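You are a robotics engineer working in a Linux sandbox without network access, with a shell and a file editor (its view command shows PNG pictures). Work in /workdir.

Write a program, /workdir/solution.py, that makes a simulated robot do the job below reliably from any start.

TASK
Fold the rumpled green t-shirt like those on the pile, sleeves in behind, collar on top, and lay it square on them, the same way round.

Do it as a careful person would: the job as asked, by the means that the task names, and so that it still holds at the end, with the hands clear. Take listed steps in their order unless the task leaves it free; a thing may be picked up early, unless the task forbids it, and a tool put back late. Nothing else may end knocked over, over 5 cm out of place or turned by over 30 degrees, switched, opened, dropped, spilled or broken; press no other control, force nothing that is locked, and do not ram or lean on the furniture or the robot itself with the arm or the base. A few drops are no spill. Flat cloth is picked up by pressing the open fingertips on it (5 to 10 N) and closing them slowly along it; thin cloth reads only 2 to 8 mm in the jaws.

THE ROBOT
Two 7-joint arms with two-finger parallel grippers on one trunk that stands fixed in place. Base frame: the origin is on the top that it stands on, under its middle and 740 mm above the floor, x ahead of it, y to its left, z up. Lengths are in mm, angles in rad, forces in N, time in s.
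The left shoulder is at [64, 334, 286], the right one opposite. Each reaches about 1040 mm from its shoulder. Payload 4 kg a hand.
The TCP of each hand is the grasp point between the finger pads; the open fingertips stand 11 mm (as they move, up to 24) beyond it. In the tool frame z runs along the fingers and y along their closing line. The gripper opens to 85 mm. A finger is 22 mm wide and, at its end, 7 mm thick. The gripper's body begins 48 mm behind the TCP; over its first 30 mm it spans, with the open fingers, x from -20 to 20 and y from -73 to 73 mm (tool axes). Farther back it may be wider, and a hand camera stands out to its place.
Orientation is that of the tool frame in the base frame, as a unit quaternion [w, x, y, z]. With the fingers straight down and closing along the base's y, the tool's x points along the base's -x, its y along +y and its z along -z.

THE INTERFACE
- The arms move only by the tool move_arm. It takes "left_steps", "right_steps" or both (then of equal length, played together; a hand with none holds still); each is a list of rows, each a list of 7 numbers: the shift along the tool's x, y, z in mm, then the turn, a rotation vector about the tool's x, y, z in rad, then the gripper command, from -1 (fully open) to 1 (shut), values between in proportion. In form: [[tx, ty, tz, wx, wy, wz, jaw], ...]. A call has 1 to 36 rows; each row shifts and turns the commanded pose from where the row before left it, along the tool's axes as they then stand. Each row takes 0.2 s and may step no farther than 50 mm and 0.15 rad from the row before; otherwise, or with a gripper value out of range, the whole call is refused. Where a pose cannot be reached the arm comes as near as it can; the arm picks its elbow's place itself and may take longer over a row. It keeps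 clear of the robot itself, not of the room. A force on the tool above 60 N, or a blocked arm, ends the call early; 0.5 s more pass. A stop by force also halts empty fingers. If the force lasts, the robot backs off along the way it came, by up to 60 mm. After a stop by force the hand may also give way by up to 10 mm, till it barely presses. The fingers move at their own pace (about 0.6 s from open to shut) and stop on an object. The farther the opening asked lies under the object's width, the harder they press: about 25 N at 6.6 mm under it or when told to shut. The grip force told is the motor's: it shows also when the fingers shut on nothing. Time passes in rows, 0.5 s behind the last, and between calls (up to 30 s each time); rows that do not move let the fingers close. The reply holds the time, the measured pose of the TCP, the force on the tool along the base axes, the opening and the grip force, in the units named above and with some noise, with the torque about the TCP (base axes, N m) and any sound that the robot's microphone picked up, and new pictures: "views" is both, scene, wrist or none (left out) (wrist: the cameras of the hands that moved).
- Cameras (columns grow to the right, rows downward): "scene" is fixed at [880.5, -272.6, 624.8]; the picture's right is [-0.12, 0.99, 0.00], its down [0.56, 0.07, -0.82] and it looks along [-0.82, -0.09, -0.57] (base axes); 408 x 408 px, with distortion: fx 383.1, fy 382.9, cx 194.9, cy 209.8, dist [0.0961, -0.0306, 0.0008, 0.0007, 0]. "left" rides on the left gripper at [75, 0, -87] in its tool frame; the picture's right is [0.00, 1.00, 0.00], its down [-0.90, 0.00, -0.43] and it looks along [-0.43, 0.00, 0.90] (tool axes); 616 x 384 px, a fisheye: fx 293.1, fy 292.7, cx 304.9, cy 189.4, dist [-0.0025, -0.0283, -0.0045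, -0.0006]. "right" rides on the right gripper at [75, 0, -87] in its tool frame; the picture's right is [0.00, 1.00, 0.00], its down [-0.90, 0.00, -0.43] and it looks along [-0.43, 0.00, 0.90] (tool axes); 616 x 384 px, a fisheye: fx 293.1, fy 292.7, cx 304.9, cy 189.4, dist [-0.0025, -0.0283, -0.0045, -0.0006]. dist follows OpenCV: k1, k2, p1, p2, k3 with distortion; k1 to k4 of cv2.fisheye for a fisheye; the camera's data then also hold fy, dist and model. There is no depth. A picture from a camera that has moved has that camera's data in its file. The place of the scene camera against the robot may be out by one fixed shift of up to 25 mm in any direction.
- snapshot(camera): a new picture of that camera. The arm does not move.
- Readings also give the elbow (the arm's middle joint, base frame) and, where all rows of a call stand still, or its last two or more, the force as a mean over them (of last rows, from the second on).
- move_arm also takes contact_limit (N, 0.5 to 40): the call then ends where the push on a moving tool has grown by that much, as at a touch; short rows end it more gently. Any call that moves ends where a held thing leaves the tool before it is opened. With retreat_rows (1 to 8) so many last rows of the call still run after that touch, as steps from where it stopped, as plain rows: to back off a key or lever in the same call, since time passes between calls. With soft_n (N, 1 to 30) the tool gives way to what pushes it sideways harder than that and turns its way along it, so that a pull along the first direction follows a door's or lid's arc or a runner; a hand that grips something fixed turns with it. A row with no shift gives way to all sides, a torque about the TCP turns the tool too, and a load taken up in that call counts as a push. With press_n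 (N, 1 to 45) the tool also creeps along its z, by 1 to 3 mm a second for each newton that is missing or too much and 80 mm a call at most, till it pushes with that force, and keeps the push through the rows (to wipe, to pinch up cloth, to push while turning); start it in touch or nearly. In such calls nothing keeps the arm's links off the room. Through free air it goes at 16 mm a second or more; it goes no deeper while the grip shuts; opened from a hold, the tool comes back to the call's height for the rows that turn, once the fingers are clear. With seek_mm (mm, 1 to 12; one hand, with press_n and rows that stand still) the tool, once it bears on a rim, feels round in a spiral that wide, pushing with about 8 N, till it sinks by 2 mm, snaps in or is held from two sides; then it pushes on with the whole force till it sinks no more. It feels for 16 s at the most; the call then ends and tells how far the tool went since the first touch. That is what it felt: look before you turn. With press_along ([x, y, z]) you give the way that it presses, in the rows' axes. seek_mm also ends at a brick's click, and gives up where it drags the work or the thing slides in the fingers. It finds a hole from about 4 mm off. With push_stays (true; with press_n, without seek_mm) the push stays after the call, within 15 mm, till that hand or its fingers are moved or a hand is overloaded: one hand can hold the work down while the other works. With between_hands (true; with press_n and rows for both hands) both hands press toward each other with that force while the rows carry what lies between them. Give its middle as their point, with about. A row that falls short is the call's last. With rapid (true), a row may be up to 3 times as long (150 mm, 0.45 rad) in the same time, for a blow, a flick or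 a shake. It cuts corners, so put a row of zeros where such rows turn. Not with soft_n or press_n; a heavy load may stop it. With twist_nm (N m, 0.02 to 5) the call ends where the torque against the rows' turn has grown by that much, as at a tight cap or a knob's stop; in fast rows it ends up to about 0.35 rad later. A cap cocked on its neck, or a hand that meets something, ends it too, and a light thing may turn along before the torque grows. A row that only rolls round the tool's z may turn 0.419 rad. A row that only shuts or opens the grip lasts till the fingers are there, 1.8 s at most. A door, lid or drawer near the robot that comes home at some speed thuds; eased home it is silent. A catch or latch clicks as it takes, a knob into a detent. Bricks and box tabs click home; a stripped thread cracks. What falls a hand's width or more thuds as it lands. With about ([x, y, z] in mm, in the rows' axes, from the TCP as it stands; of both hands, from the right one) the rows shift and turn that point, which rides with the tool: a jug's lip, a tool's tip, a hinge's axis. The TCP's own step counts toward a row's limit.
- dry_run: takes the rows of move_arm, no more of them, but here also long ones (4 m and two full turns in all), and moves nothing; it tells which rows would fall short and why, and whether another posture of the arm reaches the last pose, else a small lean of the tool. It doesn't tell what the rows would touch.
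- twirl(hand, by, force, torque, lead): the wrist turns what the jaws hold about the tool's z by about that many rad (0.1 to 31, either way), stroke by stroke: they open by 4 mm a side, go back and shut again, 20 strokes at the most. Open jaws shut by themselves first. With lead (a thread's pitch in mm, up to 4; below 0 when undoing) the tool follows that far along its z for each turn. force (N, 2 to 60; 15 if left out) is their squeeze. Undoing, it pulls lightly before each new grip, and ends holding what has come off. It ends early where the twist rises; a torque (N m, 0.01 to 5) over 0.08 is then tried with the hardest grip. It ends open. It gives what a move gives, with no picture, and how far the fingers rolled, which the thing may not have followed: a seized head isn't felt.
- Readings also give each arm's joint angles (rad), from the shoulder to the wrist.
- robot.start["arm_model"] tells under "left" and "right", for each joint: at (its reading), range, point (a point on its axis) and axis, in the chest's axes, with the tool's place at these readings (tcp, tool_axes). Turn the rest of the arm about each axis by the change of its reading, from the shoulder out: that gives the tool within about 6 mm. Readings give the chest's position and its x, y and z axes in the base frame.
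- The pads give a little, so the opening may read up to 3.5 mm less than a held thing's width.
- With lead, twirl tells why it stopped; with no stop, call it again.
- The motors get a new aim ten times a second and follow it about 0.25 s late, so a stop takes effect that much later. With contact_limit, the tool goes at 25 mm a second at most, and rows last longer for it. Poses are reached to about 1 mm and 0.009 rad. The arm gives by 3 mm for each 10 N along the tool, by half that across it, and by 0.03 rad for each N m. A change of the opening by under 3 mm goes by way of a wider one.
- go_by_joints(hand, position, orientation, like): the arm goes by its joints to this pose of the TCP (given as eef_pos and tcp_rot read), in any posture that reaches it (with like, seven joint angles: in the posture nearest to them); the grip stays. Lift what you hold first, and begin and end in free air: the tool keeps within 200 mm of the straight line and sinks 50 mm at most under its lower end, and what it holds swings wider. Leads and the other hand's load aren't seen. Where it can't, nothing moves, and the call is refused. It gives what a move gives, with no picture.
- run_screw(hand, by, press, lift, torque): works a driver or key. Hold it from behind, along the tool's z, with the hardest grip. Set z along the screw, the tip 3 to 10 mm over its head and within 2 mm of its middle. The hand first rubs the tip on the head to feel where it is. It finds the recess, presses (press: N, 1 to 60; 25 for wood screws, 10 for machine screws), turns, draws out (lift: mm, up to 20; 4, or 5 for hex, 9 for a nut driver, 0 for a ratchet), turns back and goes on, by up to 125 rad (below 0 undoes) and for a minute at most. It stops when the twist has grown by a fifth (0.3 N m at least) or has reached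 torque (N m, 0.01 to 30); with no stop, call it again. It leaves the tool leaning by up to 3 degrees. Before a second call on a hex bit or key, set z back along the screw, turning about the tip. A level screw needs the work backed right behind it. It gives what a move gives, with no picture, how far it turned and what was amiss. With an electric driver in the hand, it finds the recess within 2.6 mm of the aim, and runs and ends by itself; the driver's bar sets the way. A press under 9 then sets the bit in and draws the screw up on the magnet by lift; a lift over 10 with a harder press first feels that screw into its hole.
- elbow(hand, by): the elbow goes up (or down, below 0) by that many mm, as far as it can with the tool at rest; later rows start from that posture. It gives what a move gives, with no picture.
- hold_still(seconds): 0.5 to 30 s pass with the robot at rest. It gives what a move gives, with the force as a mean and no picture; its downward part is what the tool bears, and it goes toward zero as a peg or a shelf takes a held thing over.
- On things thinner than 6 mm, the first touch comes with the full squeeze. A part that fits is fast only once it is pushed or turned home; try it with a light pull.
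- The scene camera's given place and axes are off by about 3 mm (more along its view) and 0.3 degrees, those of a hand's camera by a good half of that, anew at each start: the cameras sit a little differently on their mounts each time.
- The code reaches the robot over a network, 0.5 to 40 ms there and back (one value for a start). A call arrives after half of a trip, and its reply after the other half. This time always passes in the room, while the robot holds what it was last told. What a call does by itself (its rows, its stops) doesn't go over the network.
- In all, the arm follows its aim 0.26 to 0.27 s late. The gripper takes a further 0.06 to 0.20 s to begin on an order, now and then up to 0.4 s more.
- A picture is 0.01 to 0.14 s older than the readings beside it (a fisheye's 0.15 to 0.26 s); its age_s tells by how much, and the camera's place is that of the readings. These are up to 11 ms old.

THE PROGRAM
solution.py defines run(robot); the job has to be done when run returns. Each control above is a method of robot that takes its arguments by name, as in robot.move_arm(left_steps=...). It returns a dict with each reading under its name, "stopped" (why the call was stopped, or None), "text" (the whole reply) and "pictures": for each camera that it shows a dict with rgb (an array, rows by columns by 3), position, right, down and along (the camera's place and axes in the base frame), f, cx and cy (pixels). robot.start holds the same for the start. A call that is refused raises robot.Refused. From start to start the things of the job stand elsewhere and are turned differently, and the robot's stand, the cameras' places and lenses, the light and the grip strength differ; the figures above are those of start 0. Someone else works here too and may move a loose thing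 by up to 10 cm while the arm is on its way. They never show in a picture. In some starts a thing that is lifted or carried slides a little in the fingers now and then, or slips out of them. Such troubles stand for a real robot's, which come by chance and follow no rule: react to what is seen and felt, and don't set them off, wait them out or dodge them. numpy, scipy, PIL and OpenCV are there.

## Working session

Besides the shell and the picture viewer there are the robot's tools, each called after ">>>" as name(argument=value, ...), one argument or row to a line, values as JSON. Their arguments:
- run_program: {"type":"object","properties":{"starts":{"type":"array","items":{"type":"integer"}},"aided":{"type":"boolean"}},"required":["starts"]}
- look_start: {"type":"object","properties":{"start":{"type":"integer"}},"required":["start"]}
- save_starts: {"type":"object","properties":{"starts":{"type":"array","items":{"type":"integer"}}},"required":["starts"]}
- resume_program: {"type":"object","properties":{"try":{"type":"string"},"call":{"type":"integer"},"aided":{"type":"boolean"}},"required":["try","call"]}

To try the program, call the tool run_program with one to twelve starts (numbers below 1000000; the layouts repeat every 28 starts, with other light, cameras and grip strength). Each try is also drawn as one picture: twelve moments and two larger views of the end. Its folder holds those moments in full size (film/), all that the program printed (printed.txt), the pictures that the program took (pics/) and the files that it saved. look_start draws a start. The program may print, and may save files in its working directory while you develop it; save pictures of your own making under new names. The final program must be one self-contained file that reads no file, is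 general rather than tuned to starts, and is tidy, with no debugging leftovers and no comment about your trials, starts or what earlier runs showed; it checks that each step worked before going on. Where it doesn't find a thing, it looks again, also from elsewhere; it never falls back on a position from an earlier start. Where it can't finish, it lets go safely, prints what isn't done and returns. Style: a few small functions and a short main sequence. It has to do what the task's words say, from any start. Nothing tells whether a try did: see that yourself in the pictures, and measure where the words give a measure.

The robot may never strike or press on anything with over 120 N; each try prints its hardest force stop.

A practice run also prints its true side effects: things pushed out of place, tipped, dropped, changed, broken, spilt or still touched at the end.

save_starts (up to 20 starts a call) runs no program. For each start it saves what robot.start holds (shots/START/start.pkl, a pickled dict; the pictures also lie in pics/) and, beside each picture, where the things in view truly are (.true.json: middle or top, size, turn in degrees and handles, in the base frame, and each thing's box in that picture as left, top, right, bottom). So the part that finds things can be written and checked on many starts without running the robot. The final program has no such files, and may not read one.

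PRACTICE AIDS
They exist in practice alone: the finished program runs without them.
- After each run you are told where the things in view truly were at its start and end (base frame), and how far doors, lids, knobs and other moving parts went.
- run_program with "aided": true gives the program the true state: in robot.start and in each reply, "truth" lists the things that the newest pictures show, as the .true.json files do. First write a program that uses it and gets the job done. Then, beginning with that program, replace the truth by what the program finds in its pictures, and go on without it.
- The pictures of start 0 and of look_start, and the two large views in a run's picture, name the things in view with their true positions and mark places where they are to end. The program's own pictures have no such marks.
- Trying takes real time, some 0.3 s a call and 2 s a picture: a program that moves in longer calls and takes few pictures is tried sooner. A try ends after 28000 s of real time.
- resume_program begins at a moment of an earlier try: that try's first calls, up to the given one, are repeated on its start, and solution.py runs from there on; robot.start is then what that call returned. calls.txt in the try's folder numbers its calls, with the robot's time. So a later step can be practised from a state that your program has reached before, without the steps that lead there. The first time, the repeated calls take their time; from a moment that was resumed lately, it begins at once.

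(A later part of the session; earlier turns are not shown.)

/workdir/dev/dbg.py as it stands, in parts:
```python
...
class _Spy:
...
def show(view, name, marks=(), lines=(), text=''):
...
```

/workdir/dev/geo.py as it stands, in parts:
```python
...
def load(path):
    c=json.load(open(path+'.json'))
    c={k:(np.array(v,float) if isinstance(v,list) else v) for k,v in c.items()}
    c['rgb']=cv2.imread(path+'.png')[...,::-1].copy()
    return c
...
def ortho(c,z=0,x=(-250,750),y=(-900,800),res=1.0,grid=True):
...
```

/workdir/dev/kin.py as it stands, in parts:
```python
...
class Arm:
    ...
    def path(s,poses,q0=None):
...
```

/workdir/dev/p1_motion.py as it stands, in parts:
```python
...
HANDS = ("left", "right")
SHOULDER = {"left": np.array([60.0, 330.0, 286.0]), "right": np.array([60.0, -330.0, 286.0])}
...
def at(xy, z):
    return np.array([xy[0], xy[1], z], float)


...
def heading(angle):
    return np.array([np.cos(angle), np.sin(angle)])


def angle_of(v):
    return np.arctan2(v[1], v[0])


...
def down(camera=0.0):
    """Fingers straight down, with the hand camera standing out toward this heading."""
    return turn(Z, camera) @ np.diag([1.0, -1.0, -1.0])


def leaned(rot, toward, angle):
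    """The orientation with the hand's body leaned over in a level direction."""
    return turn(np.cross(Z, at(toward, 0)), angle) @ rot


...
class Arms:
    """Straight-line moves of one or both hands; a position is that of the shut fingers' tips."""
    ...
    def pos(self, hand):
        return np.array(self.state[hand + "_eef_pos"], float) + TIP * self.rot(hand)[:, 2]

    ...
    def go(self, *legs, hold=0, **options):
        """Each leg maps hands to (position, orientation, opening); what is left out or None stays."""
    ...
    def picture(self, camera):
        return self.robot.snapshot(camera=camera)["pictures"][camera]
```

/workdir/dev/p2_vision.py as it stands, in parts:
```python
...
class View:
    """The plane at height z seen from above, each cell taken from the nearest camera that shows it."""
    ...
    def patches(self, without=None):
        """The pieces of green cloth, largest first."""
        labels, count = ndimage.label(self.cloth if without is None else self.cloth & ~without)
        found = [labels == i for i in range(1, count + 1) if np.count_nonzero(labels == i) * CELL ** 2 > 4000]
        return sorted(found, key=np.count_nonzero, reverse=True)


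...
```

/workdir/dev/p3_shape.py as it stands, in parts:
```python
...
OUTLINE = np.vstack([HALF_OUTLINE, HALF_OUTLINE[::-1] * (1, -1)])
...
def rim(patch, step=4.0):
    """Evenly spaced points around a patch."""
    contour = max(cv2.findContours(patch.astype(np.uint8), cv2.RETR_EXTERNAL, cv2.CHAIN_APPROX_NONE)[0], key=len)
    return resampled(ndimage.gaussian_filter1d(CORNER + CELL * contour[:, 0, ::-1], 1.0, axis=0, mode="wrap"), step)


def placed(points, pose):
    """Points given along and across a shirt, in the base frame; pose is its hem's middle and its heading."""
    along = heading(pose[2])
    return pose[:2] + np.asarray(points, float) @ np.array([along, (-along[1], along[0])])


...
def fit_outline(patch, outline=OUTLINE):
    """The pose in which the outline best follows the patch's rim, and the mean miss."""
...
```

```bash
cd /workdir/dev; cat p1_motion.py p2_vision.py p3_shape.py dbg.py e6.py
```

```text
import cv2
import numpy as np
from scipy import ndimage
from scipy.spatial.transform import Rotation

HANDS = ("left", "right")
SHOULDER = {"left": np.array([60.0, 330.0, 286.0]), "right": np.array([60.0, -330.0, 286.0])}
UPPER_ARM, FOREARM, HAND, TIP = 421.0, 314.0, 334.0, 24.0
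X, Y, Z = np.eye(3)


class Trouble(Exception):
    """A step did not work; the hands let go and the shirt is looked at anew."""


def unit(v):
    return np.asarray(v, float) / max(np.linalg.norm(v), 1e-9)


def at(xy, z):
    return np.array([xy[0], xy[1], z], float)


def turn(axis, angle):
    return Rotation.from_rotvec(unit(axis) * angle).as_matrix()


def heading(angle):
    return np.array([np.cos(angle), np.sin(angle)])


def angle_of(v):
    return np.arctan2(v[1], v[0])


def wrap(angle):
    return (angle + np.pi) % (2 * np.pi) - np.pi


def down(camera=0.0):
    """Fingers straight down, with the hand camera standing out toward this heading."""
    return turn(Z, camera) @ np.diag([1.0, -1.0, -1.0])


def leaned(rot, toward, angle):
    """The orientation with the hand's body leaned over in a level direction."""
    return turn(np.cross(Z, at(toward, 0)), angle) @ rot


def strain(hand, pos, rot):
    """How far elbow or wrist would be bent past their easy range at this pose."""
    v = pos - HAND * rot[:, 2] - SHOULDER[hand]
    d = np.linalg.norm(v)
    straight = (d * d - UPPER_ARM ** 2 - FOREARM ** 2) / (2 * UPPER_ARM * FOREARM)
    dip = np.arccos(np.clip((d * d + FOREARM ** 2 - UPPER_ARM ** 2) / (2 * d * FOREARM), -1, 1))
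    forearm = np.cos(dip) * v / d - np.sin(dip) * unit(Z - v * v[2] / d ** 2)
    wrist = np.arccos(np.clip(forearm @ rot[:, 2], -1, 1))
    return max(0.0, -0.75 - straight, straight - 0.92, wrist - 1.9)


def reachable(hand, pos, rot, away=X):
    """The orientation, leaned as little as the arm needs: back for far places, away for near ones."""
    back = SHOULDER[hand] - pos
    options = (leaned(rot, way, angle) for angle in np.arange(0, 1.3, 0.02) for way in (back, away))
    return next((r for r in options if strain(hand, pos, r) == 0), rot)


def jaw_for(opening):
    return 1 - 2 * opening / 85.0


class Arms:
    """Straight-line moves of one or both hands; a position is that of the shut fingers' tips."""

    def __init__(self, robot):
        self.robot = robot
        self.state = robot.start
        self.opening = {h: 85.0 if self.width(h) > 20 else 0.0 for h in HANDS}
        self.wish = {h: self.rot(h) for h in HANDS}

    def pos(self, hand):
        return np.array(self.state[hand + "_eef_pos"], float) + TIP * self.rot(hand)[:, 2]

    def rot(self, hand):
        return Rotation.from_quat(np.roll(self.state[hand + "_tcp_rot"], -1)).as_matrix()

    def width(self, hand):
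        return self.state[hand + "_gripper_width"]

    def force(self, hand):
        return np.array(self.state[hand + "_ft_force"], float)

    def go(self, *legs, hold=0, **options):
        """Each leg maps hands to (position, orientation, opening); what is left out or None stays."""
        hands = [h for h in HANDS if any(h in leg for leg in legs)]
        now = {h: (self.pos(h), self.rot(h), self.opening[h]) for h in hands}
        rows = {h: [] for h in hands}
        for leg in legs:
            goal, count = dict(now), leg.get("rows", 1)
            for h in set(leg) & set(HANDS):
                pos, rot, opening = (*leg[h], None, None)[:3]
                self.wish[h] = self.wish[h] if rot is None else rot
                if pos is not None:
                    goal[h] = (np.asarray(pos, float), reachable(h, np.asarray(pos, float), self.wish[h]), goal[h][2])
                if opening is not None:
                    goal[h] = (*goal[h][:2], opening)
                count = max(count, np.linalg.norm(goal[h][0] - now[h][0]) / leg.get("step", 46),
                            Rotation.from_matrix(now[h][1].T @ goal[h][1]).magnitude() / 0.148)
            count = int(np.ceil(count))
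            for h in hands:
                (p, r, w), (q, s, v) = now[h], goal[h]
                spin = Rotation.from_matrix(r.T @ s).as_rotvec() / count
                swing = TIP * (Z - Rotation.from_rotvec(spin).apply(Z))
                for i in range(count):
                    shift = (r @ Rotation.from_rotvec(spin * i).as_matrix()).T @ (q - p) / count + swing
                    rows[h].append([*shift, *spin, jaw_for(w + (v - w) * (i + 1) / count)])
            now = goal
        for h in hands:
            rows[h] += [[0] * 6 + [jaw_for(now[h][2])]] * hold
            self.opening[h] = now[h][2]
        for i in range(0, len(rows[hands[0]]), 36):
            steps = {h + "_steps": np.array(rows[h][i:i + 36], float).tolist() for h in hands}
            self.state = self.robot.move_arm(**steps, **options)
            if self.state["stopped"] or "out of reach" in self.state["text"]:
                break
        return max(np.linalg.norm(self.pos(h) - now[h][0]) for h in hands) < 12

    def picture(self, camera):
        return self.robot.snapshot(camera=camera)["pictures"][camera]


CELL = 2.0
CORNER = np.array([-100.0, -900.0])
GRID = CORNER + CELL * np.stack(np.mgrid[:400, :900], -1)
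PILE_LENGTH, PILE_WIDTH = 229.0, 189.0


def pixels(picture, points):
    """Where points of the base frame lie in a hand camera's picture, and whether they can be seen."""
    d = points - picture["position"]
    x, y, z = d @ picture["right"], d @ picture["down"], d @ picture["along"]
    r = np.hypot(x, y) + 1e-9
    theta = np.arctan2(r, z)
    scale = theta * np.polyval([*picture["dist"][3::-1], 1], theta ** 2) / r
    x, y = x * scale, y * scale
    u, v = picture["f"] * x + picture["cx"], picture["fy"] * y + picture["cy"]
    rows, cols = picture["rgb"].shape[:2]
    fingers = ((y > 0.09) & (np.abs(x) > 0.29)) | (y > 0.53)
    seen = (theta < 1.0) & (u > 1) & (u < cols - 2) & (v > 1) & (v < rows - 2) & ~fingers
    return u.astype(np.float32), v.astype(np.float32), seen


class View:
    """The plane at height z seen from above, each cell taken from the nearest camera that shows it."""

    def __init__(self, pictures, z=4.0):
        points = np.dstack([GRID, np.full(GRID.shape[:2], z)])
        self.rgb = np.zeros(points.shape, np.uint8)
        nearest = np.full(points.shape[:2], np.inf)
        for picture in pictures:
            u, v, seen = pixels(picture, points)
            distance = np.linalg.norm(points - picture["position"], axis=-1)
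            take = seen & (distance < nearest)
            self.rgb[take] = cv2.remap(np.ascontiguousarray(picture["rgb"]), u, v, cv2.INTER_LINEAR)[take]
            nearest[take] = distance[take]
        self.seen = np.isfinite(nearest)
        r, g, b = np.moveaxis(np.log(cv2.GaussianBlur(self.rgb, (0, 0), 0.7) + 6.0), -1, 0)
        self.yellow = 2 * g - r - b
        green = ndimage.binary_opening((g - r > 0.1) & (g - b > 0.03) & self.seen, iterations=1)
        pale = (np.minimum(r, b) > np.median(g[green]) - 0.05) & (g - r > -0.08) if green.any() else green
        wrapped = ndimage.binary_fill_holes(ndimage.binary_closing(green, iterations=2))
        self.print = ndimage.binary_opening(wrapped & ~green & pale)
        self.cloth = wrapped

    def patches(self, without=None):
        """The pieces of green cloth, largest first."""
        labels, count = ndimage.label(self.cloth if without is None else self.cloth & ~without)
        found = [labels == i for i in range(1, count + 1) if np.count_nonzero(labels == i) * CELL ** 2 > 4000]
        return sorted(found, key=np.count_nonzero, reverse=True)


def first_rise(profile, places):
    """The place at which the table's colour first gives way to a yellower one."""
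    known = np.isfinite(profile)
    profile, places = ndimage.median_filter(profile[known], 5), places[known]
    rise = np.array([np.min(profile[i + 2:i + 12]) - np.median(profile[i - 12:i - 2]) for i in range(12, len(profile) - 12)])
    if not len(rise) or rise.max() < 0.1:
        return None
    first = np.argmax(rise > max(0.1, 0.5 * rise.max()))
    return places[12 + first + int(np.argmax(np.gradient(profile)[12 + first:24 + first]))]


def table_edges(view):
    """The x of the table's front edge and the y of the wall at its right end."""
    bare = np.ma.array(view.yellow, mask=~view.seen | ndimage.binary_dilation(view.cloth, iterations=8))
    x, y = GRID[:, 0, 0], GRID[0, :, 1]
    front = first_rise(np.ma.median(bare[x > 250][:, np.abs(y - 50) < 300], axis=1).filled(np.nan), x[x > 250])
    if front is None:
        return None
    rows = bare[(x > 180) & (x < front - 10)][:, y < -250]
    wall = first_rise(np.ma.median(rows, axis=0).filled(np.nan)[::-1], y[y < -250][::-1])
    return None if wall is None else (front, wall)


def packet_pose(patch, print_):
    """Middle, unit direction toward the collar, length and width of a folded shirt lying print up."""
    points = GRID[patch]
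    middle, size, degrees = cv2.minAreaRect(points.astype(np.float32))
    along = heading(np.radians(degrees) + (np.pi / 2 if size[0] < size[1] else 0))
    if (print_ & patch).any() and (GRID[print_ & patch].mean(0) - middle) @ along > 0:
        along = -along
    return np.array(middle), along, max(size), min(size)


HALF_OUTLINE = np.array([(0, 150), (258, 143), (245, 183), (315, 212), (368, 165), (393, 125), (418, 55)], float)
OUTLINE = np.vstack([HALF_OUTLINE, HALF_OUTLINE[::-1] * (1, -1)])


def resampled(polygon, step):
    closed = np.vstack([polygon, polygon[:1]])
    run = np.r_[0, np.cumsum(np.linalg.norm(np.diff(closed, axis=0), axis=1))]
    places = np.arange(0, run[-1], step)
    return np.stack([np.interp(places, run, closed[:, i]) for i in (0, 1)], -1)


def rim(patch, step=4.0):
    """Evenly spaced points around a patch."""
    contour = max(cv2.findContours(patch.astype(np.uint8), cv2.RETR_EXTERNAL, cv2.CHAIN_APPROX_NONE)[0], key=len)
    return resampled(ndimage.gaussian_filter1d(CORNER + CELL * contour[:, 0, ::-1], 1.0, axis=0, mode="wrap"), step)


def placed(points, pose):
    """Points given along and across a shirt, in the base frame; pose is its hem's middle and its heading."""
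    along = heading(pose[2])
    return pose[:2] + np.asarray(points, float) @ np.array([along, (-along[1], along[0])])


def sample(image, points):
    cells = np.clip(np.rint((points - CORNER) / CELL).astype(int), 0, np.array(image.shape[:2]) - 1)
    return image[cells[..., 0], cells[..., 1]]


def fit_outline(patch, outline=OUTLINE):
    """The pose in which the outline best follows the patch's rim, and the mean miss."""
    depth = CELL * (ndimage.distance_transform_edt(patch) - ndimage.distance_transform_edt(~patch))
    miss = np.minimum(np.abs(depth), 20) + 0.1 * np.clip(depth, 0, 100)
    points = resampled(outline, 12.0)
    middle = points.mean(0)

    def best_near(centre, angles, reach, step):
        shifts = centre + np.stack(np.mgrid[-reach:reach + 1:step, -reach:reach + 1:step], -1).reshape(-1, 2)
        for angle in angles:
            costs = sample(miss, shifts[:, None] + placed(points - middle, np.array([0, 0, angle]))).mean(1)
            yield costs.min(), angle, shifts[costs.argmin()]

    coarse = sorted(best_near(GRID[patch].mean(0), np.arange(0, 6.28, 0.1), 96, 8), key=lambda c: c[0])[:6]
    cost, angle, centre = min((c for _, a, p in coarse for c in best_near(p, a + np.arange(-0.06, 0.07, 0.015), 10, 2)),
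                              key=lambda c: c[0])
    return np.r_[placed(-middle, np.r_[centre, angle]), wrap(angle)], cost


import time as _time, os as _os, pickle as _pickle
np.set_printoptions(precision=1, suppress=True, linewidth=200)
class _Spy:
    def __init__(self, robot):
        self._r = robot; self.start = robot.start; self.Refused = robot.Refused; self.log = open('moves.txt', 'w'); self.n = 0; self.clock = robot.start['clock']
    def __getattr__(self, name):
        def call(**kw):
            t = _time.time(); s = getattr(self._r, name)(**kw); self.n += 1; self.clock = s.get('clock', self.clock)
            if name != 'snapshot':
                hs = [h for h in HANDS if h + '_steps' in kw or kw.get('hand') == h]
                line = '%d %s %s rt%.0f t%.1f %s ' % (self.n, name[:5], len(kw.get('left_steps', kw.get('right_steps', []))), _time.time() - t, s['clock'], 'STOP ' + s['stopped'][:70] if s['stopped'] else '')
                line += ' '.join('%s %s w%.1f F%s q%s e%s' % (h[0], np.round(s[h + '_eef_pos']).astype(int), s[h + '_gripper_width'], np.array(s[h + '_ft_force']), np.array(s[h + '_joint angles']), np.round(s[h + '_elbow']).astype(int)) for h in hs)
                for l in s['text'].splitlines():
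                    if 'out of reach' in l or 'sound' in l or 'heard' in l or 'slip' in l:
                        line += '\n   ! ' + l; print('  !', self.n, l)
                if s['stopped'] and 'as much as was asked' not in s['stopped']: print('  STOP', self.n, s['stopped'])
                self.log.write(line + '\n'); self.log.flush()
            return s
        return call
_count = [0]
def show(view, name, marks=(), lines=(), text=''):
    _count[0] += 1
    im = view.rgb.copy()
    px = lambda p: np.rint((np.asarray(p)[..., 1::-1] - CORNER[::-1]) / CELL).astype(np.int32)
    for l in lines: cv2.polylines(im, [px(l)], True, (255, 0, 255), 1)
    for m in marks: cv2.circle(im, tuple(map(int, px(m))), 4, (255, 0, 0), 1)
    _pickle.dump(dict(rgb=view.rgb, seen=view.seen, cloth=view.cloth, print=view.print), open('view%02d.pkl' % _count[0], 'wb'))
    cv2.imwrite('view%02d_%s.png' % (_count[0], name), im[..., ::-1])
def facing(hand, xy, across):
    camera = angle_of(across) + np.pi / 2
    return down(camera if heading(camera) @ (xy - SHOULDER[hand][:2]) > 0 else camera + np.pi)

def look(A, y):
    A.go({"left": ((370, y + 150, 420), down(), 85), "right": ((370, y - 150, 420), down(), 85)}, hold=1, views="wrist")
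    return View([A.state["pictures"][h] for h in HANDS])

def pinch(A, spots, opening=36, plain=False):
    A.go({h: (at(p, 50), facing(h, p, d), opening) for h, (p, d) in spots.items()})
    if plain:
        A.go({h: (at(p, 6),) for h, (p, d) in spots.items()})
        A.go({h: (at(p, 0),) for h, (p, d) in spots.items()}, {**{h: (at(p, 1), None, 0) for h, (p, d) in spots.items()}, "rows": 5}, hold=2, views="wrist")
    else:
        A.go({h: (at(p, 5),) for h, (p, d) in spots.items()})
        A.go({h: (None, None, 0) for h in spots}, press_n=7, views="wrist")

def hang(A, y, front):
    span = np.linalg.norm(A.pos("left") - A.pos("right")) + 2
    def both(x, z, lean=0):
        return {h: ((x, y + s * span / 2, z), leaned(facing(h, np.array([300, y + s * span / 2]), X), X, lean)) for h, s in zip(HANDS, (1, -1))}
    A.go({h: (A.pos(h) + 100 * Z,) for h in HANDS}, both(front - 60, 400), both(front + 40, 400), views="scene")
    A.go(both(front + 40, 200), both(330, 70), both(150, 14, 0.3), views="scene")
    return both

def run(robot):
    A = Arms(_Spy(robot))
    v = look(A, -250); p = v.patches()[0]; pose, cost = fit_outline(p); print(pose, cost)
    show(v, "a", lines=[placed(OUTLINE, pose)])
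    pinch(A, {"left": (np.array([366, -72.]), heading(0.35)), "right": (np.array([458, -424.]), heading(0))})
    both = hang(A, -270, 487)
    A.go({h: (None, None, 30) for h in HANDS}, hold=2)
    A.go(both(200, 100, 0.3))
    v = look(A, -250); p = v.patches()[0]; pose, cost = fit_outline(p); print(pose, cost)
    show(v, "b", lines=[placed(OUTLINE, pose)])
```

View /workdir/runs/013_start0/view01_a.png

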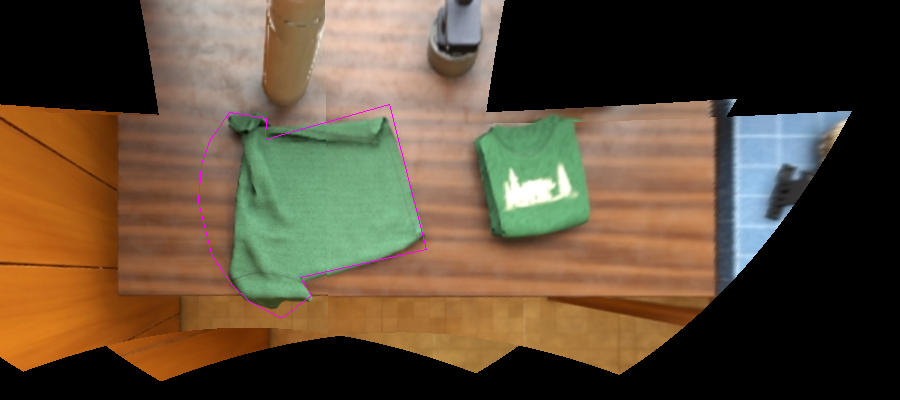

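View /workdir/runs/013_start0/view02_b.png

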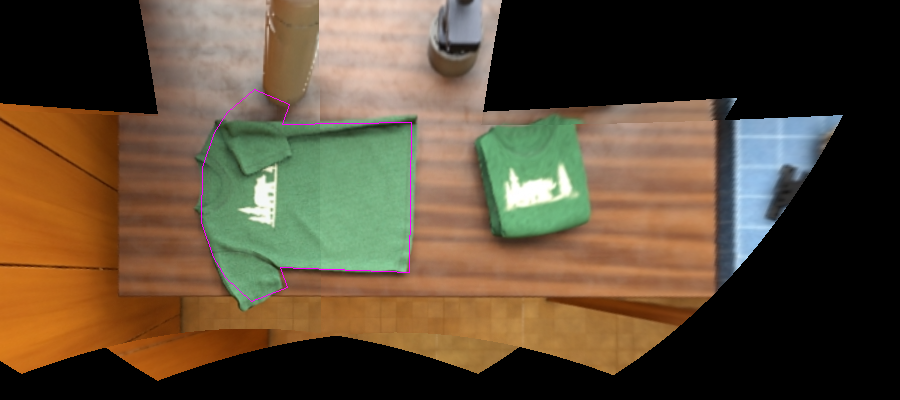

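View /workdir/runs/013_start0/film.png

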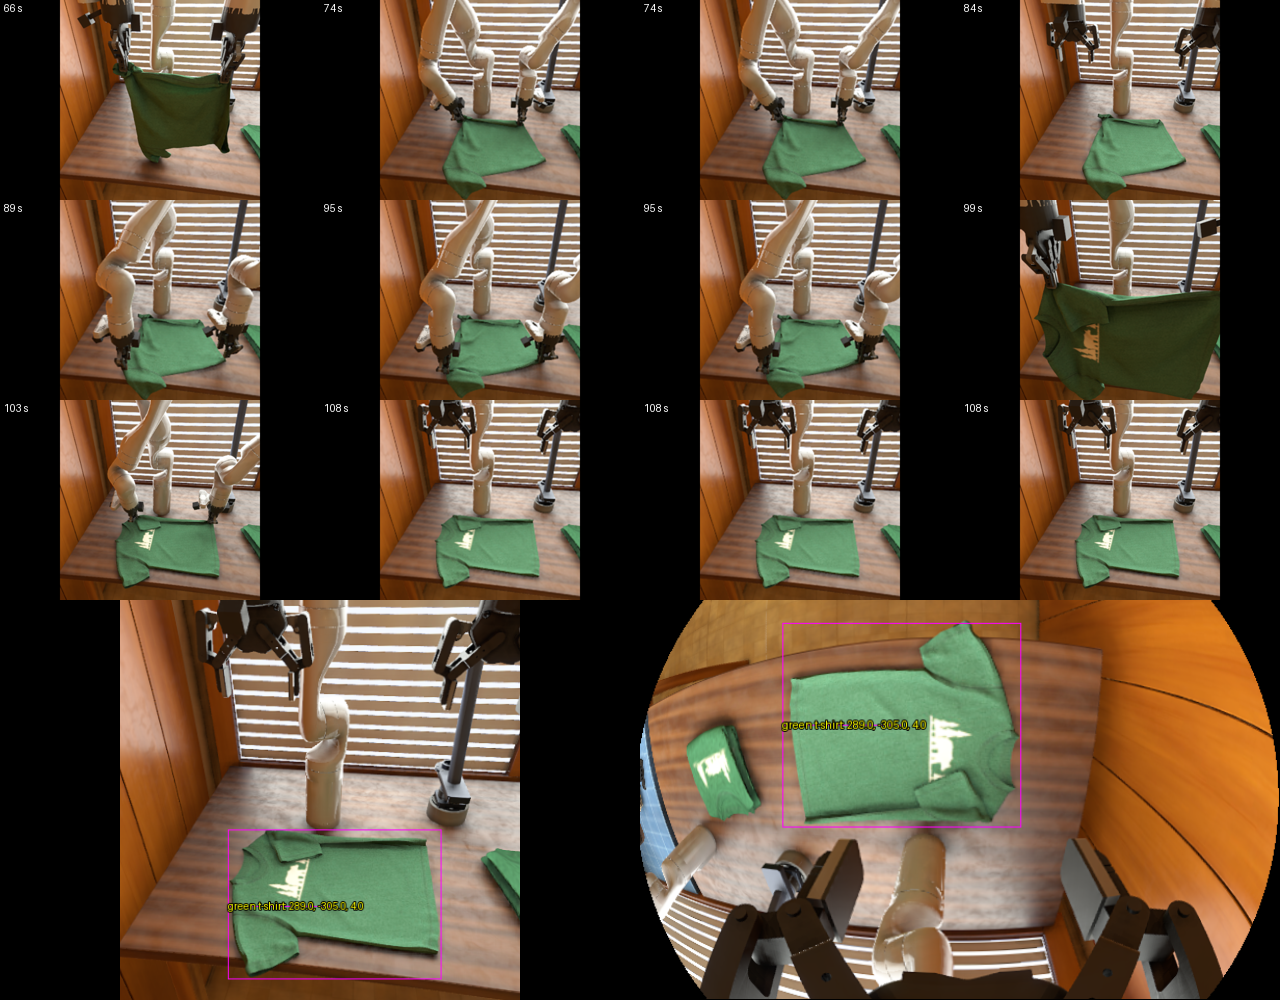

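```bash
cd /workdir; cat runs/013_start0/calls.txt; cat dev/mont.py; cat dev/geo.py
```

```text
1 3.8 s move_arm
2 6.2 s move_arm
3 7.2 s move_arm
4 18.4 s move_arm
5 24.1 s move_arm
6 24.2 s snapshot
7 29.7 s move_arm
8 35.6 s move_arm
9 43.4 s go_by_joints
10 51.0 s go_by_joints
11 51.0 s snapshot
12 55.0 s move_arm
13 61.7 s move_arm
14 66.3 s move_arm
15 68.2 s move_arm
16 69.7 s move_arm
17 73.8 s move_arm
18 84.0 s move_arm
19 85.2 s move_arm
20 89.2 s move_arm
21 89.9 s move_arm
22 95.5 s move_arm
23 98.7 s move_arm
24 102.6 s move_arm
25 104.2 s move_arm
26 105.5 s move_arm
27 108.4 s move_arm
import sys, cv2, numpy as np
# usage: mont.py out cols scale files...
out,cols,scale=sys.argv[1],int(sys.argv[2]),float(sys.argv[3])
ims=[]
for f in sys.argv[4:]:
    im=cv2.imread(f)
    if im is None: continue
    im=cv2.resize(im,None,fx=scale,fy=scale,interpolation=cv2.INTER_CUBIC if scale>1 else cv2.INTER_AREA)
    p=f.split('/'); lab=(p[1] if p[0]=='runs' else '')+' '+p[-1][:-4]
    cv2.putText(im,lab,(3,14),0,0.45,(0,0,0),3);cv2.putText(im,lab,(3,14),0,0.45,(0,255,255),1)
    ims.append(im)
H=max(i.shape[0] for i in ims);W=max(i.shape[1] for i in ims)
rows=(len(ims)+cols-1)//cols
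M=np.zeros((rows*H,cols*W,3),np.uint8)
for k,im in enumerate(ims):
    r,c=divmod(k,cols); M[r*H:r*H+im.shape[0],c*W:c*W+im.shape[1]]=im
cv2.imwrite(out,M)
import numpy as np, cv2, json
def load(path):
    c=json.load(open(path+'.json'))
    c={k:(np.array(v,float) if isinstance(v,list) else v) for k,v in c.items()}
    c['rgb']=cv2.imread(path+'.png')[...,::-1].copy()
    return c
def project(c,P):
    d=np.asarray(P,float)-c['position']
    x,y,z=d@c['right'],d@c['down'],d@c['along']
    k=c['dist']
    if c['model']=='fisheye':
        r=np.hypot(x,y)+1e-9; t=np.arctan2(r,z); t2=t*t
        s=t*(1+t2*(k[0]+t2*(k[1]+t2*(k[2]+t2*k[3]))))/r
        u,v=x*s,y*s; ok=t<1.17
    else:
        ok=z>1; z=np.maximum(z,1); a,b=x/z,y/z; r2=a*a+b*b; ok&=r2<1
        g=1+r2*(k[0]+r2*(k[1]+r2*k[4]))
        u=a*g+2*k[2]*a*b+k[3]*(r2+2*a*a); v=b*g+k[2]*(r2+2*b*b)+2*k[3]*a*b
    u=np.where(ok,c['f']*u+c['cx'],-9); v=np.where(ok,c['fy']*v+c['cy'],-9)
    return np.stack([u,v],-1)
def ray(c,uv):
    uv=np.asarray(uv,float).reshape(-1,1,2)
    K=np.array([[c['f'],0,c['cx']],[0,c['fy'],c['cy']],[0,0,1]])
    n=(cv2.fisheye.undistortPoints(uv,K,c['dist']) if c['model']=='fisheye' else cv2.undistortPoints(uv,K,c['dist']))[:,0]
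    d=n[:,:1]*c['right']+n[:,1:]*c['down']+c['along']
    return d/np.linalg.norm(d,axis=1,keepdims=True)
def onz(c,uv,z=0):
    d=ray(c,uv); return c['position']+d*((z-c['position'][2])/d[:,2:])
def ortho(c,z=0,x=(-250,750),y=(-900,800),res=1.0,grid=True):
    X,Y=np.meshgrid(np.arange(*x,res),np.arange(*y,res),indexing='ij')
    uv=project(c,np.stack([X,Y,0*X+z],-1)).astype(np.float32)
    im=cv2.remap(c['rgb'],uv[...,0],uv[...,1],cv2.INTER_CUBIC)
    if grid:
        for gx in range(-1000,1500,100):
            for gy in range(-1500,1500,100):
                p=(int((gy-y[0])/res),int((gx-x[0])/res))
                cv2.drawMarker(im,p,(0,255,255),cv2.MARKER_CROSS,5,1)
            cv2.putText(im,str(gx),(0,int((gx-x[0])/res)+4),0,0.4,(0,255,255),1)
        for gy in range(-1500,1500,100): cv2.putText(im,str(gy),(int((gy-y[0])/res)-12,12),0,0.4,(0,255,255),1)
    return im
```

```bash
cd /workdir; cat > dev/z1.py <<'E'
import sys; sys.path.insert(0,'dev')
from geo import *
r=load('runs/013_start0/pics/042_right'); l=load('runs/013_start0/pics/042_left')
a=ortho(r,4,x=(90,560),y=(-560,-30),res=0.6)
b=ortho(l,42,x=(90,560),y=(20,330),res=0.6)
cv2.imwrite('/tmp/a.png',np.hstack([a,b])[...,::-1])
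E
python3 dev/z1.py; cat start0/pics/000_scene.true.json 2>/dev/null | head -60; ls shots/0 shots/0/pics
```

```text
shots/0:
pics
start.pkl

shots/0/pics:
000_left.json
000_left.png
000_left.true.json
000_right.json
000_right.png
000_right.true.json
000_scene.json
000_scene.png
000_scene.true.json
```

View /tmp/a.png

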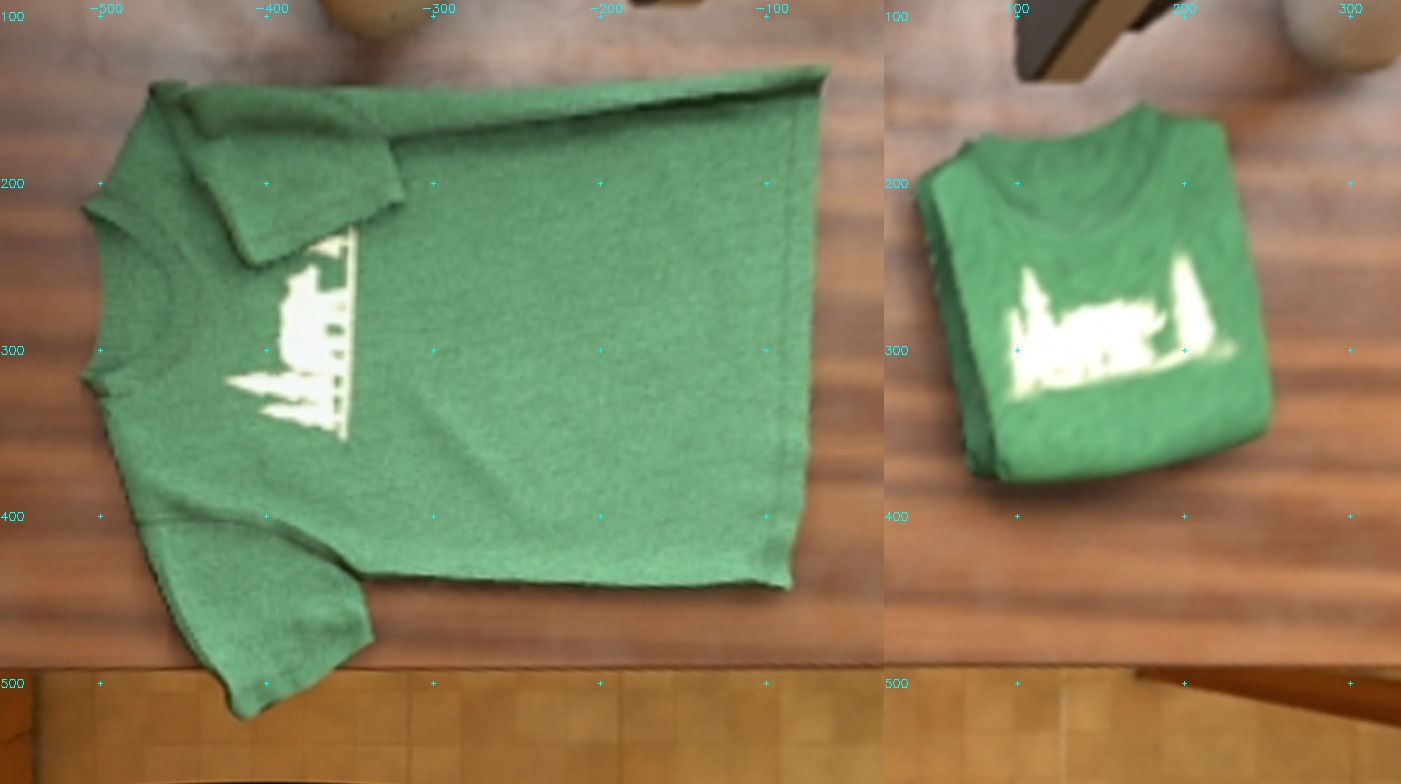

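```bash
cd /workdir; cat shots/0/pics/000_scene.true.json; echo; cat shots/5/pics/000_scene.true.json; echo; cat dev/kin.py; ls dev
```

```text
{"time_s": 0.0, "things": [{"name": "green t-shirt", "centre": [309.0, -297.0, 26.0], "corners": [[412.0, -353.0, 5.0], [385.0, -231.0, 31.0], [229.0, -189.0, 7.0], [255.0, -398.0, 8.0]], "top_z": 73.0, "box": [144, 257, 268, 334]}, {"name": "folded green t-shirt", "centre": [257.0, 152.0, 31.0], "size": [189.0, 229.0, 21.0], "yaw": 101.0, "tilt": 0, "foot_top_z": [21.0, 42.0], "box": [374, 253, 410, 309]}, {"name": "folded green t-shirt", "centre": [246.0, 140.0, 10.0], "size": [189.0, 229.0, 21.0], "yaw": 98.0, "tilt": 0, "foot_top_z": [-2.0, 22.0], "box": [368, 260, 411, 331]}]}
{"time_s": 0.0, "things": [{"name": "green t-shirt", "centre": [291.0, -92.0, 26.0], "corners": [[394.0, -148.0, 5.0], [367.0, -27.0, 31.0], [211.0, 16.0, 7.0], [237.0, -193.0, 8.0]], "top_z": 73.0, "box": [151, 247, 256, 340]}]}
import pickle, numpy as np
from scipy.spatial.transform import Rotation as Rot
from scipy.optimize import least_squares
import sys; sys.path.insert(0,'/workdir/dev')
from base import down, turn
S=pickle.load(open('/workdir/shots/0/start.pkl','rb'))
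CH=np.array([0,0,285.8])
def rod(a,t):
    K=np.array([[0,-a[2],a[1]],[a[2],0,-a[0]],[-a[1],a[0],0]])
    return np.eye(3)+np.sin(t)*K+(1-np.cos(t))*K@K
class Arm:
    def __init__(s,h):
        m=S['arm_model'][h]; s.at=np.array(m['at']); s.rng=np.array(m['range']); s.pt=np.array(m['point'])+CH
        s.ax=np.array(m['axis']); s.ax/=np.linalg.norm(s.ax,axis=1,keepdims=True); s.tcp=np.array(m['tcp'])+CH; s.R=np.array(m['tool_axes']).T
    def fk(s,q):
        R=np.eye(3); t=np.zeros(3); P=[];Z=[]
        for i in range(7):
            P.append(R@s.pt[i]+t); Z.append(R@s.ax[i])
            r=rod(s.ax[i],q[i]-s.at[i]); t=R@(s.pt[i]-r@s.pt[i])+t; R=R@r
        return R@s.tcp+t,R@s.R,np.array(P),np.array(Z)
    def ik(s,p,R,q0,it=60):
        q=np.array(q0,float)
        for _ in range(it):
            x,X,P,Z=s.fk(q)
            e=np.r_[(p-x)/300,Rot.from_matrix(R@X.T).as_rotvec()]
            if np.abs(e).max()<1e-3: break
            J=np.vstack([np.cross(Z,x-P).T/300,Z.T])
            free=np.ones(7,bool)
            for k in range(3):
                Jf=J*free
                dq=Jf.T@np.linalg.solve(Jf@Jf.T+2e-3*np.eye(6),e)
                hit=((q+dq<s.rng[:,0])&(q<=s.rng[:,0]+1e-6))|((q+dq>s.rng[:,1])&(q>=s.rng[:,1]-1e-6))
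                if not (hit&free).any(): break
                free&=~hit
            dq*=min(1,0.3/max(np.abs(dq).max(),1e-9))
            q=np.clip(q+dq,s.rng[:,0],s.rng[:,1])
        x,X,P,Z=s.fk(q)
        return q,np.linalg.norm(p-x),Rot.from_matrix(R@X.T).magnitude()
    def path(s,poses,q0=None):
        q=s.at if q0 is None else q0
        x,X=s.fk(q)[:2]; out=[]
        for p,R in poses:
            p=np.array(p,float); w=Rot.from_matrix(X.T@R).as_rotvec(); n=int(max(np.linalg.norm(p-x)/50,np.linalg.norm(w)/.15))+1; worst=0
            for f in np.arange(1,n+1)/n:
                q,e,a=s.ik(x+(p-x)*f,X@Rot.from_rotvec(w*f).as_matrix(),q); worst=max(worst,e+300*a)
            out.append((q,e,a,worst)); x,X=p,R
        return out
ARM={h:Arm(h) for h in ('left','right')}
if __name__=='__main__':
    np.set_printoptions(precision=2,suppress=True,linewidth=150)
    print(ARM['left'].fk([0.278, 0.253, -0.225, 1.433, -0.157, 1.847, 2.621])[0])
    for yaw in (0,):
      for pitch in (0,0.4,0.8,1.2,1.57):
        print('pitch',pitch)
        for z in (900,800,700,600,500,400,300,200,100,15):
            print(z,[int(ARM['left'].path([((400,100,300),down(yaw,pitch)),((x,0,z),down(yaw,pitch))])[-1][1]) for x in range(150,900,50)])
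base.py
dbg.py
e1.py
e2.py
e3.py
e4.py
e5.py
e6.py
geo.py
kin.py
m.py
m_a.png
m_b.png
mont.py
p1_motion.py
p2_vision.py
p3_shape.py
t1.py
t2.py
v.png
z1.py
```

View /workdir/start0/pics/000_scene.png

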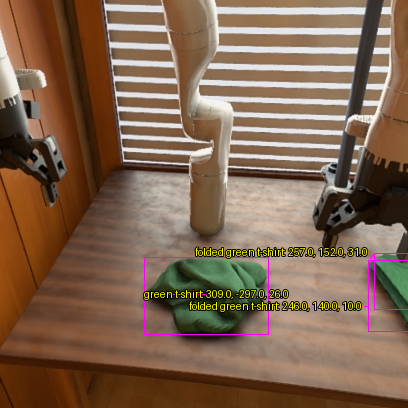

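```bash
cd /workdir; python3 - <<'E'
import re
s=open('dev/p3_shape.py').read()
s=s.replace("[(0, 150), (258, 143), (245, 183), (315, 212), (368, 165), (393, 125), (418, 55)]","[(0, 155), (268, 148), (260, 190), (338, 240), (378, 192), (404, 138), (434, 51)]")
open('dev/p3_shape.py','w').write(s)
E
cat > dev/e7.py <<'E'
def facing(hand, xy, across):
    camera = angle_of(across) + np.pi / 2
    return down(camera if heading(camera) @ (xy - SHOULDER[hand][:2]) > 0 else camera + np.pi)

def look(A, y):
    A.go({"left": ((370, y + 150, 420), down(), 85), "right": ((370, y - 150, 420), down(), 85)}, hold=1, views="wrist")
    return View([A.state["pictures"][h] for h in HANDS])

def pinch(A, spots, opening=36):
    A.go({h: (at(p, 50), facing(h, p, d), opening) for h, (p, d) in spots.items()}, {h: (at(p, 6),) for h, (p, d) in spots.items()})
    A.go({h: (None, None, 0) for h in spots}, press_n=7, views="wrist")

def local(points, pose):
    along = heading(pose[2])
    return (np.asarray(points, float) - pose[:2]) @ np.array([along, (-along[1], along[0])]).T

def far_holds(patch, pose, front):
    side = np.sign(placed([0, 1], pose)[0] - pose[0])
    pts = local(rim(patch, 2.0), pose) * (1, side)
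    near = pts[np.linalg.norm(pts - (0, 155), axis=1) < 60]
    corner = near[np.argmax(near @ (-1, 1))]
    hem = corner + (16, -14)
    world = rim(patch, 2.0)
    ok = (world[:, 0] < front - 24) & (pts[:, 0] > 320) & (pts[:, 1] < 200)
    edge = pts[ok][np.argmax(pts[ok][:, 1])]
    sleeve = edge + (-18, 0)
    return side, hem, sleeve

def run(robot):
    A = Arms(_Spy(robot)); front = 487; W = 94; xc = 295
    v = View([A.picture(h) for h in HANDS]); p = v.patches()[0]; pose, cost = fit_outline(p); print(pose, cost)
    side, hem, sleeve = far_holds(p, pose, front); print(side, hem, sleeve)
    P = {"left": placed(hem * (1, side), pose), "right": placed(sleeve * (1, side), pose)}
    show(v, "a", lines=[placed(OUTLINE, pose)], marks=P.values())
    pinch(A, {h: (P[h], X) for h in HANDS})
    U = {"left": hem[1], "right": sleeve[1]}; span = sleeve[0] - hem[0]
    Yh = {"left": -290 + span / 2, "right": -290 - span / 2}; du = {h: U[h] - U["left"] for h in HANDS}
    R = {h: facing(h, np.array([300, Yh[h]]), X) for h in HANDS}
    def both(x, z, lean=0, kx=0, kz=0):
        return {h: ((x + kx * du[h], Yh[h], z + kz * du[h]), leaned(R[h], X, lean)) for h in HANDS}
    A.go({h: (A.pos(h) + 100 * Z,) for h in HANDS}, both(front - 60, 400, kz=0.6), both(front + 40, 400, kz=0.6), views="scene")
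    A.go(both(front + 40, 200, kz=0.6), both(330, 70, kx=-0.7, kz=0.5), both(xc - U["left"] + 8, 30, 0.35, kx=-0.8, kz=0.6), views="both")
    def arc(a, z0=0):
        return {h: ((xc - W - (U[h] - W) * np.cos(a), Yh[h], 14 + 0.8 * (U[h] - W) * np.sin(a)), leaned(R[h], X, 0.5)) for h in HANDS}
    A.go(*[{**arc(a), "step": 25} for a in (1.1, 1.6, 2.1, 2.6, np.pi)], views="both")
    A.go({h: (None, None, 24) for h in HANDS}, hold=2)
    A.go({h: (A.pos(h) + (40, 0, 60),) for h in HANDS})
    v = look(A, -270); p = v.patches()[0]
    best = []
    for s in (1, -1):
        out = OUTLINE.copy(); out[:, 1] = np.maximum(out[:, 1] * s, -W) * s
        best.append((*fit_outline(p, out), out))
    pose, cost, out = min(best, key=lambda b: b[1]); print(pose, cost)
    side, hem, sleeve = far_holds(p, pose, front); print(side, hem, sleeve)
    P = {"left": placed(hem * (1, side), pose), "right": placed(sleeve * (1, side), pose)}
    show(v, "b", lines=[placed(out, pose)], marks=P.values())
    across = placed([0, side], pose) - pose[:2]
    pinch(A, {h: (P[h], across) for h in HANDS})
    M = {"left": hem, "right": sleeve}
    def arc(a):
        return {h: (at(placed([M[h][0], side * (W + (M[h][1] - W) * np.cos(a))], pose), 14 + 0.8 * (M[h][1] - W) * np.sin(a)), leaned(facing(h, P[h], across), -across, 0.15 * a)) for h in HANDS}
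    A.go(*[{**arc(a), "step": 25} for a in (0.6, 1.1, 1.6, 2.1, 2.6, np.pi)], views="both")
    A.go({h: (None, None, 24) for h in HANDS}, hold=2)
    A.go({h: (A.pos(h) + (-30, 0, 60),) for h in HANDS})
    v = look(A, -270); show(v, "c")
E
cat dev/p1_motion.py dev/p2_vision.py dev/p3_shape.py dev/dbg.py dev/e7.py > solution.py
cat > dev/t3.py <<'E'
import sys; sys.path.insert(0,'dev'); sys.path.insert(0,'.')
from geo import load
from solution import *
v=View([load('runs/013_start0/pics/042_'+h) for h in HANDS]); p=v.patches()[0]; pose,cost=fit_outline(p); print(pose,cost)
side, hem, sleeve = far_holds(p, pose, 487); print(side, hem, sleeve, placed(hem*(1,side),pose), placed(sleeve*(1,side),pose))
E
python3 dev/t3.py
```

```text
[292.9 -71.8  -1.6] 6.483051492275928
1.0 [ 31.8 136.5] [360.2 178.9] [ 428.5 -107.4] [ 461.8 -436.8]
```

>>> resume_program(
  try="013_start0",
  call=27,
)

```text
start 0: the program ran to its end; ended at 148 s after 16 calls; force stops 0; side effects: none; picture: runs/014_start0/film.png
truly, at the start (base frame, mm): green t-shirt middle [309.0, -297.0, 26.0]; folded green t-shirt middle [257.0, 152.0, 31.0], turned 101.0 degrees; folded green t-shirt middle [246.0, 140.0, 10.0], turned 98.0 degrees
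truly, at the end (base frame, mm): green t-shirt middle [303.0, -346.0, 8.0]
[294.8 -71.6  -1.6] 5.902758350969789
1.0 [ 31.2 136.3] [359.4 183.4]
[ 297.6 -114.2   -1.6] 8.799835675970574
1.0 [ 23.5 163.7] [376.5 168.8]
```

```bash
cd /workdir; d=$(ls -d runs/* | tail -1); cat $d/moves.txt; ls $d $d/pics | grep png
```

```text
3 move_ 12 rt12 t109.3  l [ 431 -105   33] w36.0 F[-0.6  0.6 -0.1] q[ 0.6  1.  -0.5  1.4  0.5  0.9  0.4] e[343 134 530] r [ 461 -435   29] w36.4 F[-0.1 -0.3  0.2] q[ 0.2  0.8  0.7  2.  -0.8  0.7 -0.6] e[ 355 -265  581]
4 move_ 1 rt45 t111.4  l [ 431 -106   27] w2.1 F[-0.8  0.   7.7] q[ 0.6  1.  -0.5  1.4  0.5  0.9  0.4] e[344 128 525] r [ 462 -435   26] w2.0 F[-1.7  0.7  7.2] q[ 0.2  0.8  0.7  2.  -0.8  0.7 -0.5] e[ 356 -264  580]
5 move_ 14 rt37 t114.8  l [ 521 -124  420] w2.1 F[-0.3  0.1  0. ] q[ 0.7  0.7 -0.5  0.5  0.4  1.7  0.7] e[288 162 594] r [ 530 -452  450] w2.0 F[ 0.7 -0.8 -1.3] q[ 0.2  0.6  1.   0.8 -0.5  2.  -1. ] e[ 284 -298  642]
6 move_ 15 rt48 t119.2  l [ 178 -127   53] w2.1 F[-1.  -0.1 -0.4] q[ 0.7  0.9 -0.6  1.6  0.2  0.9  0.2] e[308 111 545] r [ 140 -457   78] w2.0 F[ 0.  -0.1  0.3] q[ 0.2  0.7  1.1  2.4 -0.4  0.7 -0.4] e[ 344 -273  592]
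7 move_ 10 rt42 t122.6  l [ 253 -123   33] w2.1 F[-1.1 -0.1  0.4] q[ 0.6  1.1 -0.7  1.4  0.2  1.1  0.4] e[374 135 487] r [ 302 -454   36] w2.0 F[ 0.2  0.2 -0.3] q[ 0.3  0.9  0.9  2.  -0.5  1.  -0.6] e[ 392 -240  531]
8 move_ 3 rt15 t124.2  l [ 253 -123   33] w23.9 F[-0.5  0.3  0.4] q[ 0.6  1.1 -0.7  1.4  0.2  1.1  0.4] e[374 135 487] r [ 301 -455   36] w24.0 F[-0.2  0.   0.3] q[ 0.3  0.9  0.9  2.  -0.5  1.  -0.6] e[ 392 -240  531]
9 move_ 2 rt10 t125.5  l [ 292 -122   94] w23.9 F[-0.5  0.3  0.2] q[ 0.5  1.  -0.7  1.2  0.2  1.3  0.5] e[372 152 504] r [ 343 -451   95] w24.0 F[ 0.  -0.8  0.2] q[ 0.3  0.9  1.   1.9 -0.4  1.2 -0.7] e[ 367 -236  554]
10 move_ 13 rt6 t128.6  l [ 369 -121  442] w85.2 F[ 0.  -0.1  0.4] q[ 0.9  0.6 -0.2  0.6  0.2  1.9 -1. ] e[214 147 630] r [ 366 -424  444] w85.2 F[0.  0.2 0. ] q[0.6 0.  0.9 1.4 0.  1.7 0.3] e[  69 -332  707]
11 move_ 12 rt5 t133.2  l [ 456 -136   32] w36.1 F[ 0.  -0.7  0.8] q[ 0.6  1.1 -0.5  1.2  0.5  1.1  0.4] e[357 119 494] r [ 463 -495   30] w36.0 F[ 0.8 -0.3  1. ] q[ 0.2  0.9  0.9  1.9 -0.9  0.8 -0.4] e[ 382 -281  555]
12 move_ 1 rt55 t138.8  l [ 455 -137   27] w2.6 F[0.  1.6 7.8] q[ 0.6  1.1 -0.5  1.2  0.5  1.   0.4] e[358 119 494] r [ 464 -495   26] w2.5 F[1.  0.3 6.2] q[ 0.2  0.9  0.9  1.9 -0.9  0.8 -0.3] e[ 384 -283  549]
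13 move_ 12 rt24 t141.8  l [ 310 -138   31] w2.6 F[ 0.5 -0.7  0.7] q[ 1.3  0.8 -0.1  1.7  1.   0.7 -0.6] e[163  34 563] r [ 308 -490   34] w1.9 F[0.8 0.2 0.2] q[-0.1  0.6  0.8  2.4 -1.3  0.5  0.4] e[ 305 -352  625]
14 move_ 3 rt12 t143.4  l [ 311 -138   31] w24.5 F[0.9 0.5 2.3] q[ 1.3  0.8 -0.1  1.7  1.   0.7 -0.5] e[161  38 571] r [ 308 -490   35] w24.0 F[0.7 0.  0. ] q[-0.1  0.6  0.8  2.4 -1.3  0.5  0.4] e[ 305 -352  625]
15 move_ 2 rt7 t144.3  l [ 281 -136   89] w24.5 F[-0.2  0.   0.4] q[ 1.3  0.7 -0.2  1.7  0.9  0.8 -0.5] e[147  69 603] r [ 280 -492   93] w24.0 F[-0.3 -0.4 -1.5] q[ 0.2  0.5  1.1  2.4 -0.9  0.6  0.1] e[ 257 -306  659]
16 move_ 13 rt6 t147.7  l [ 369 -118  444] w85.4 F[0.1 0.4 0.1] q[ 0.9  0.6 -0.1  0.6  0.1  1.9 -1. ] e[206 145 634] r [ 375 -420  444] w85.2 F[-0.1  0.2  0. ] q[ 1.6 -0.1  1.8  1.4  0.1  1.7  0.2] e[  74 -356  708]
film.png
view01_a.png
view02_b.png
view03_c.png
045_left.png
045_right.png
046_left.png
047_right.png
050_left.png
050_right.png
051_scene.png
052_left.png
052_right.png
052_scene.png
053_left.png
053_right.png
053_scene.png
056_left.png
056_right.png
059_left.png
059_right.png
060_left.png
060_right.png
060_scene.png
063_left.png
063_right.png
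```

```bash
cd /workdir; d=runs/014_start0; python3 dev/mont.py /tmp/a.png 1 1 $d/view0*.png;  python3 dev/mont.py /tmp/b.png 4 0.9 $d/pics/*scene.png
```

```text
(no output)
```

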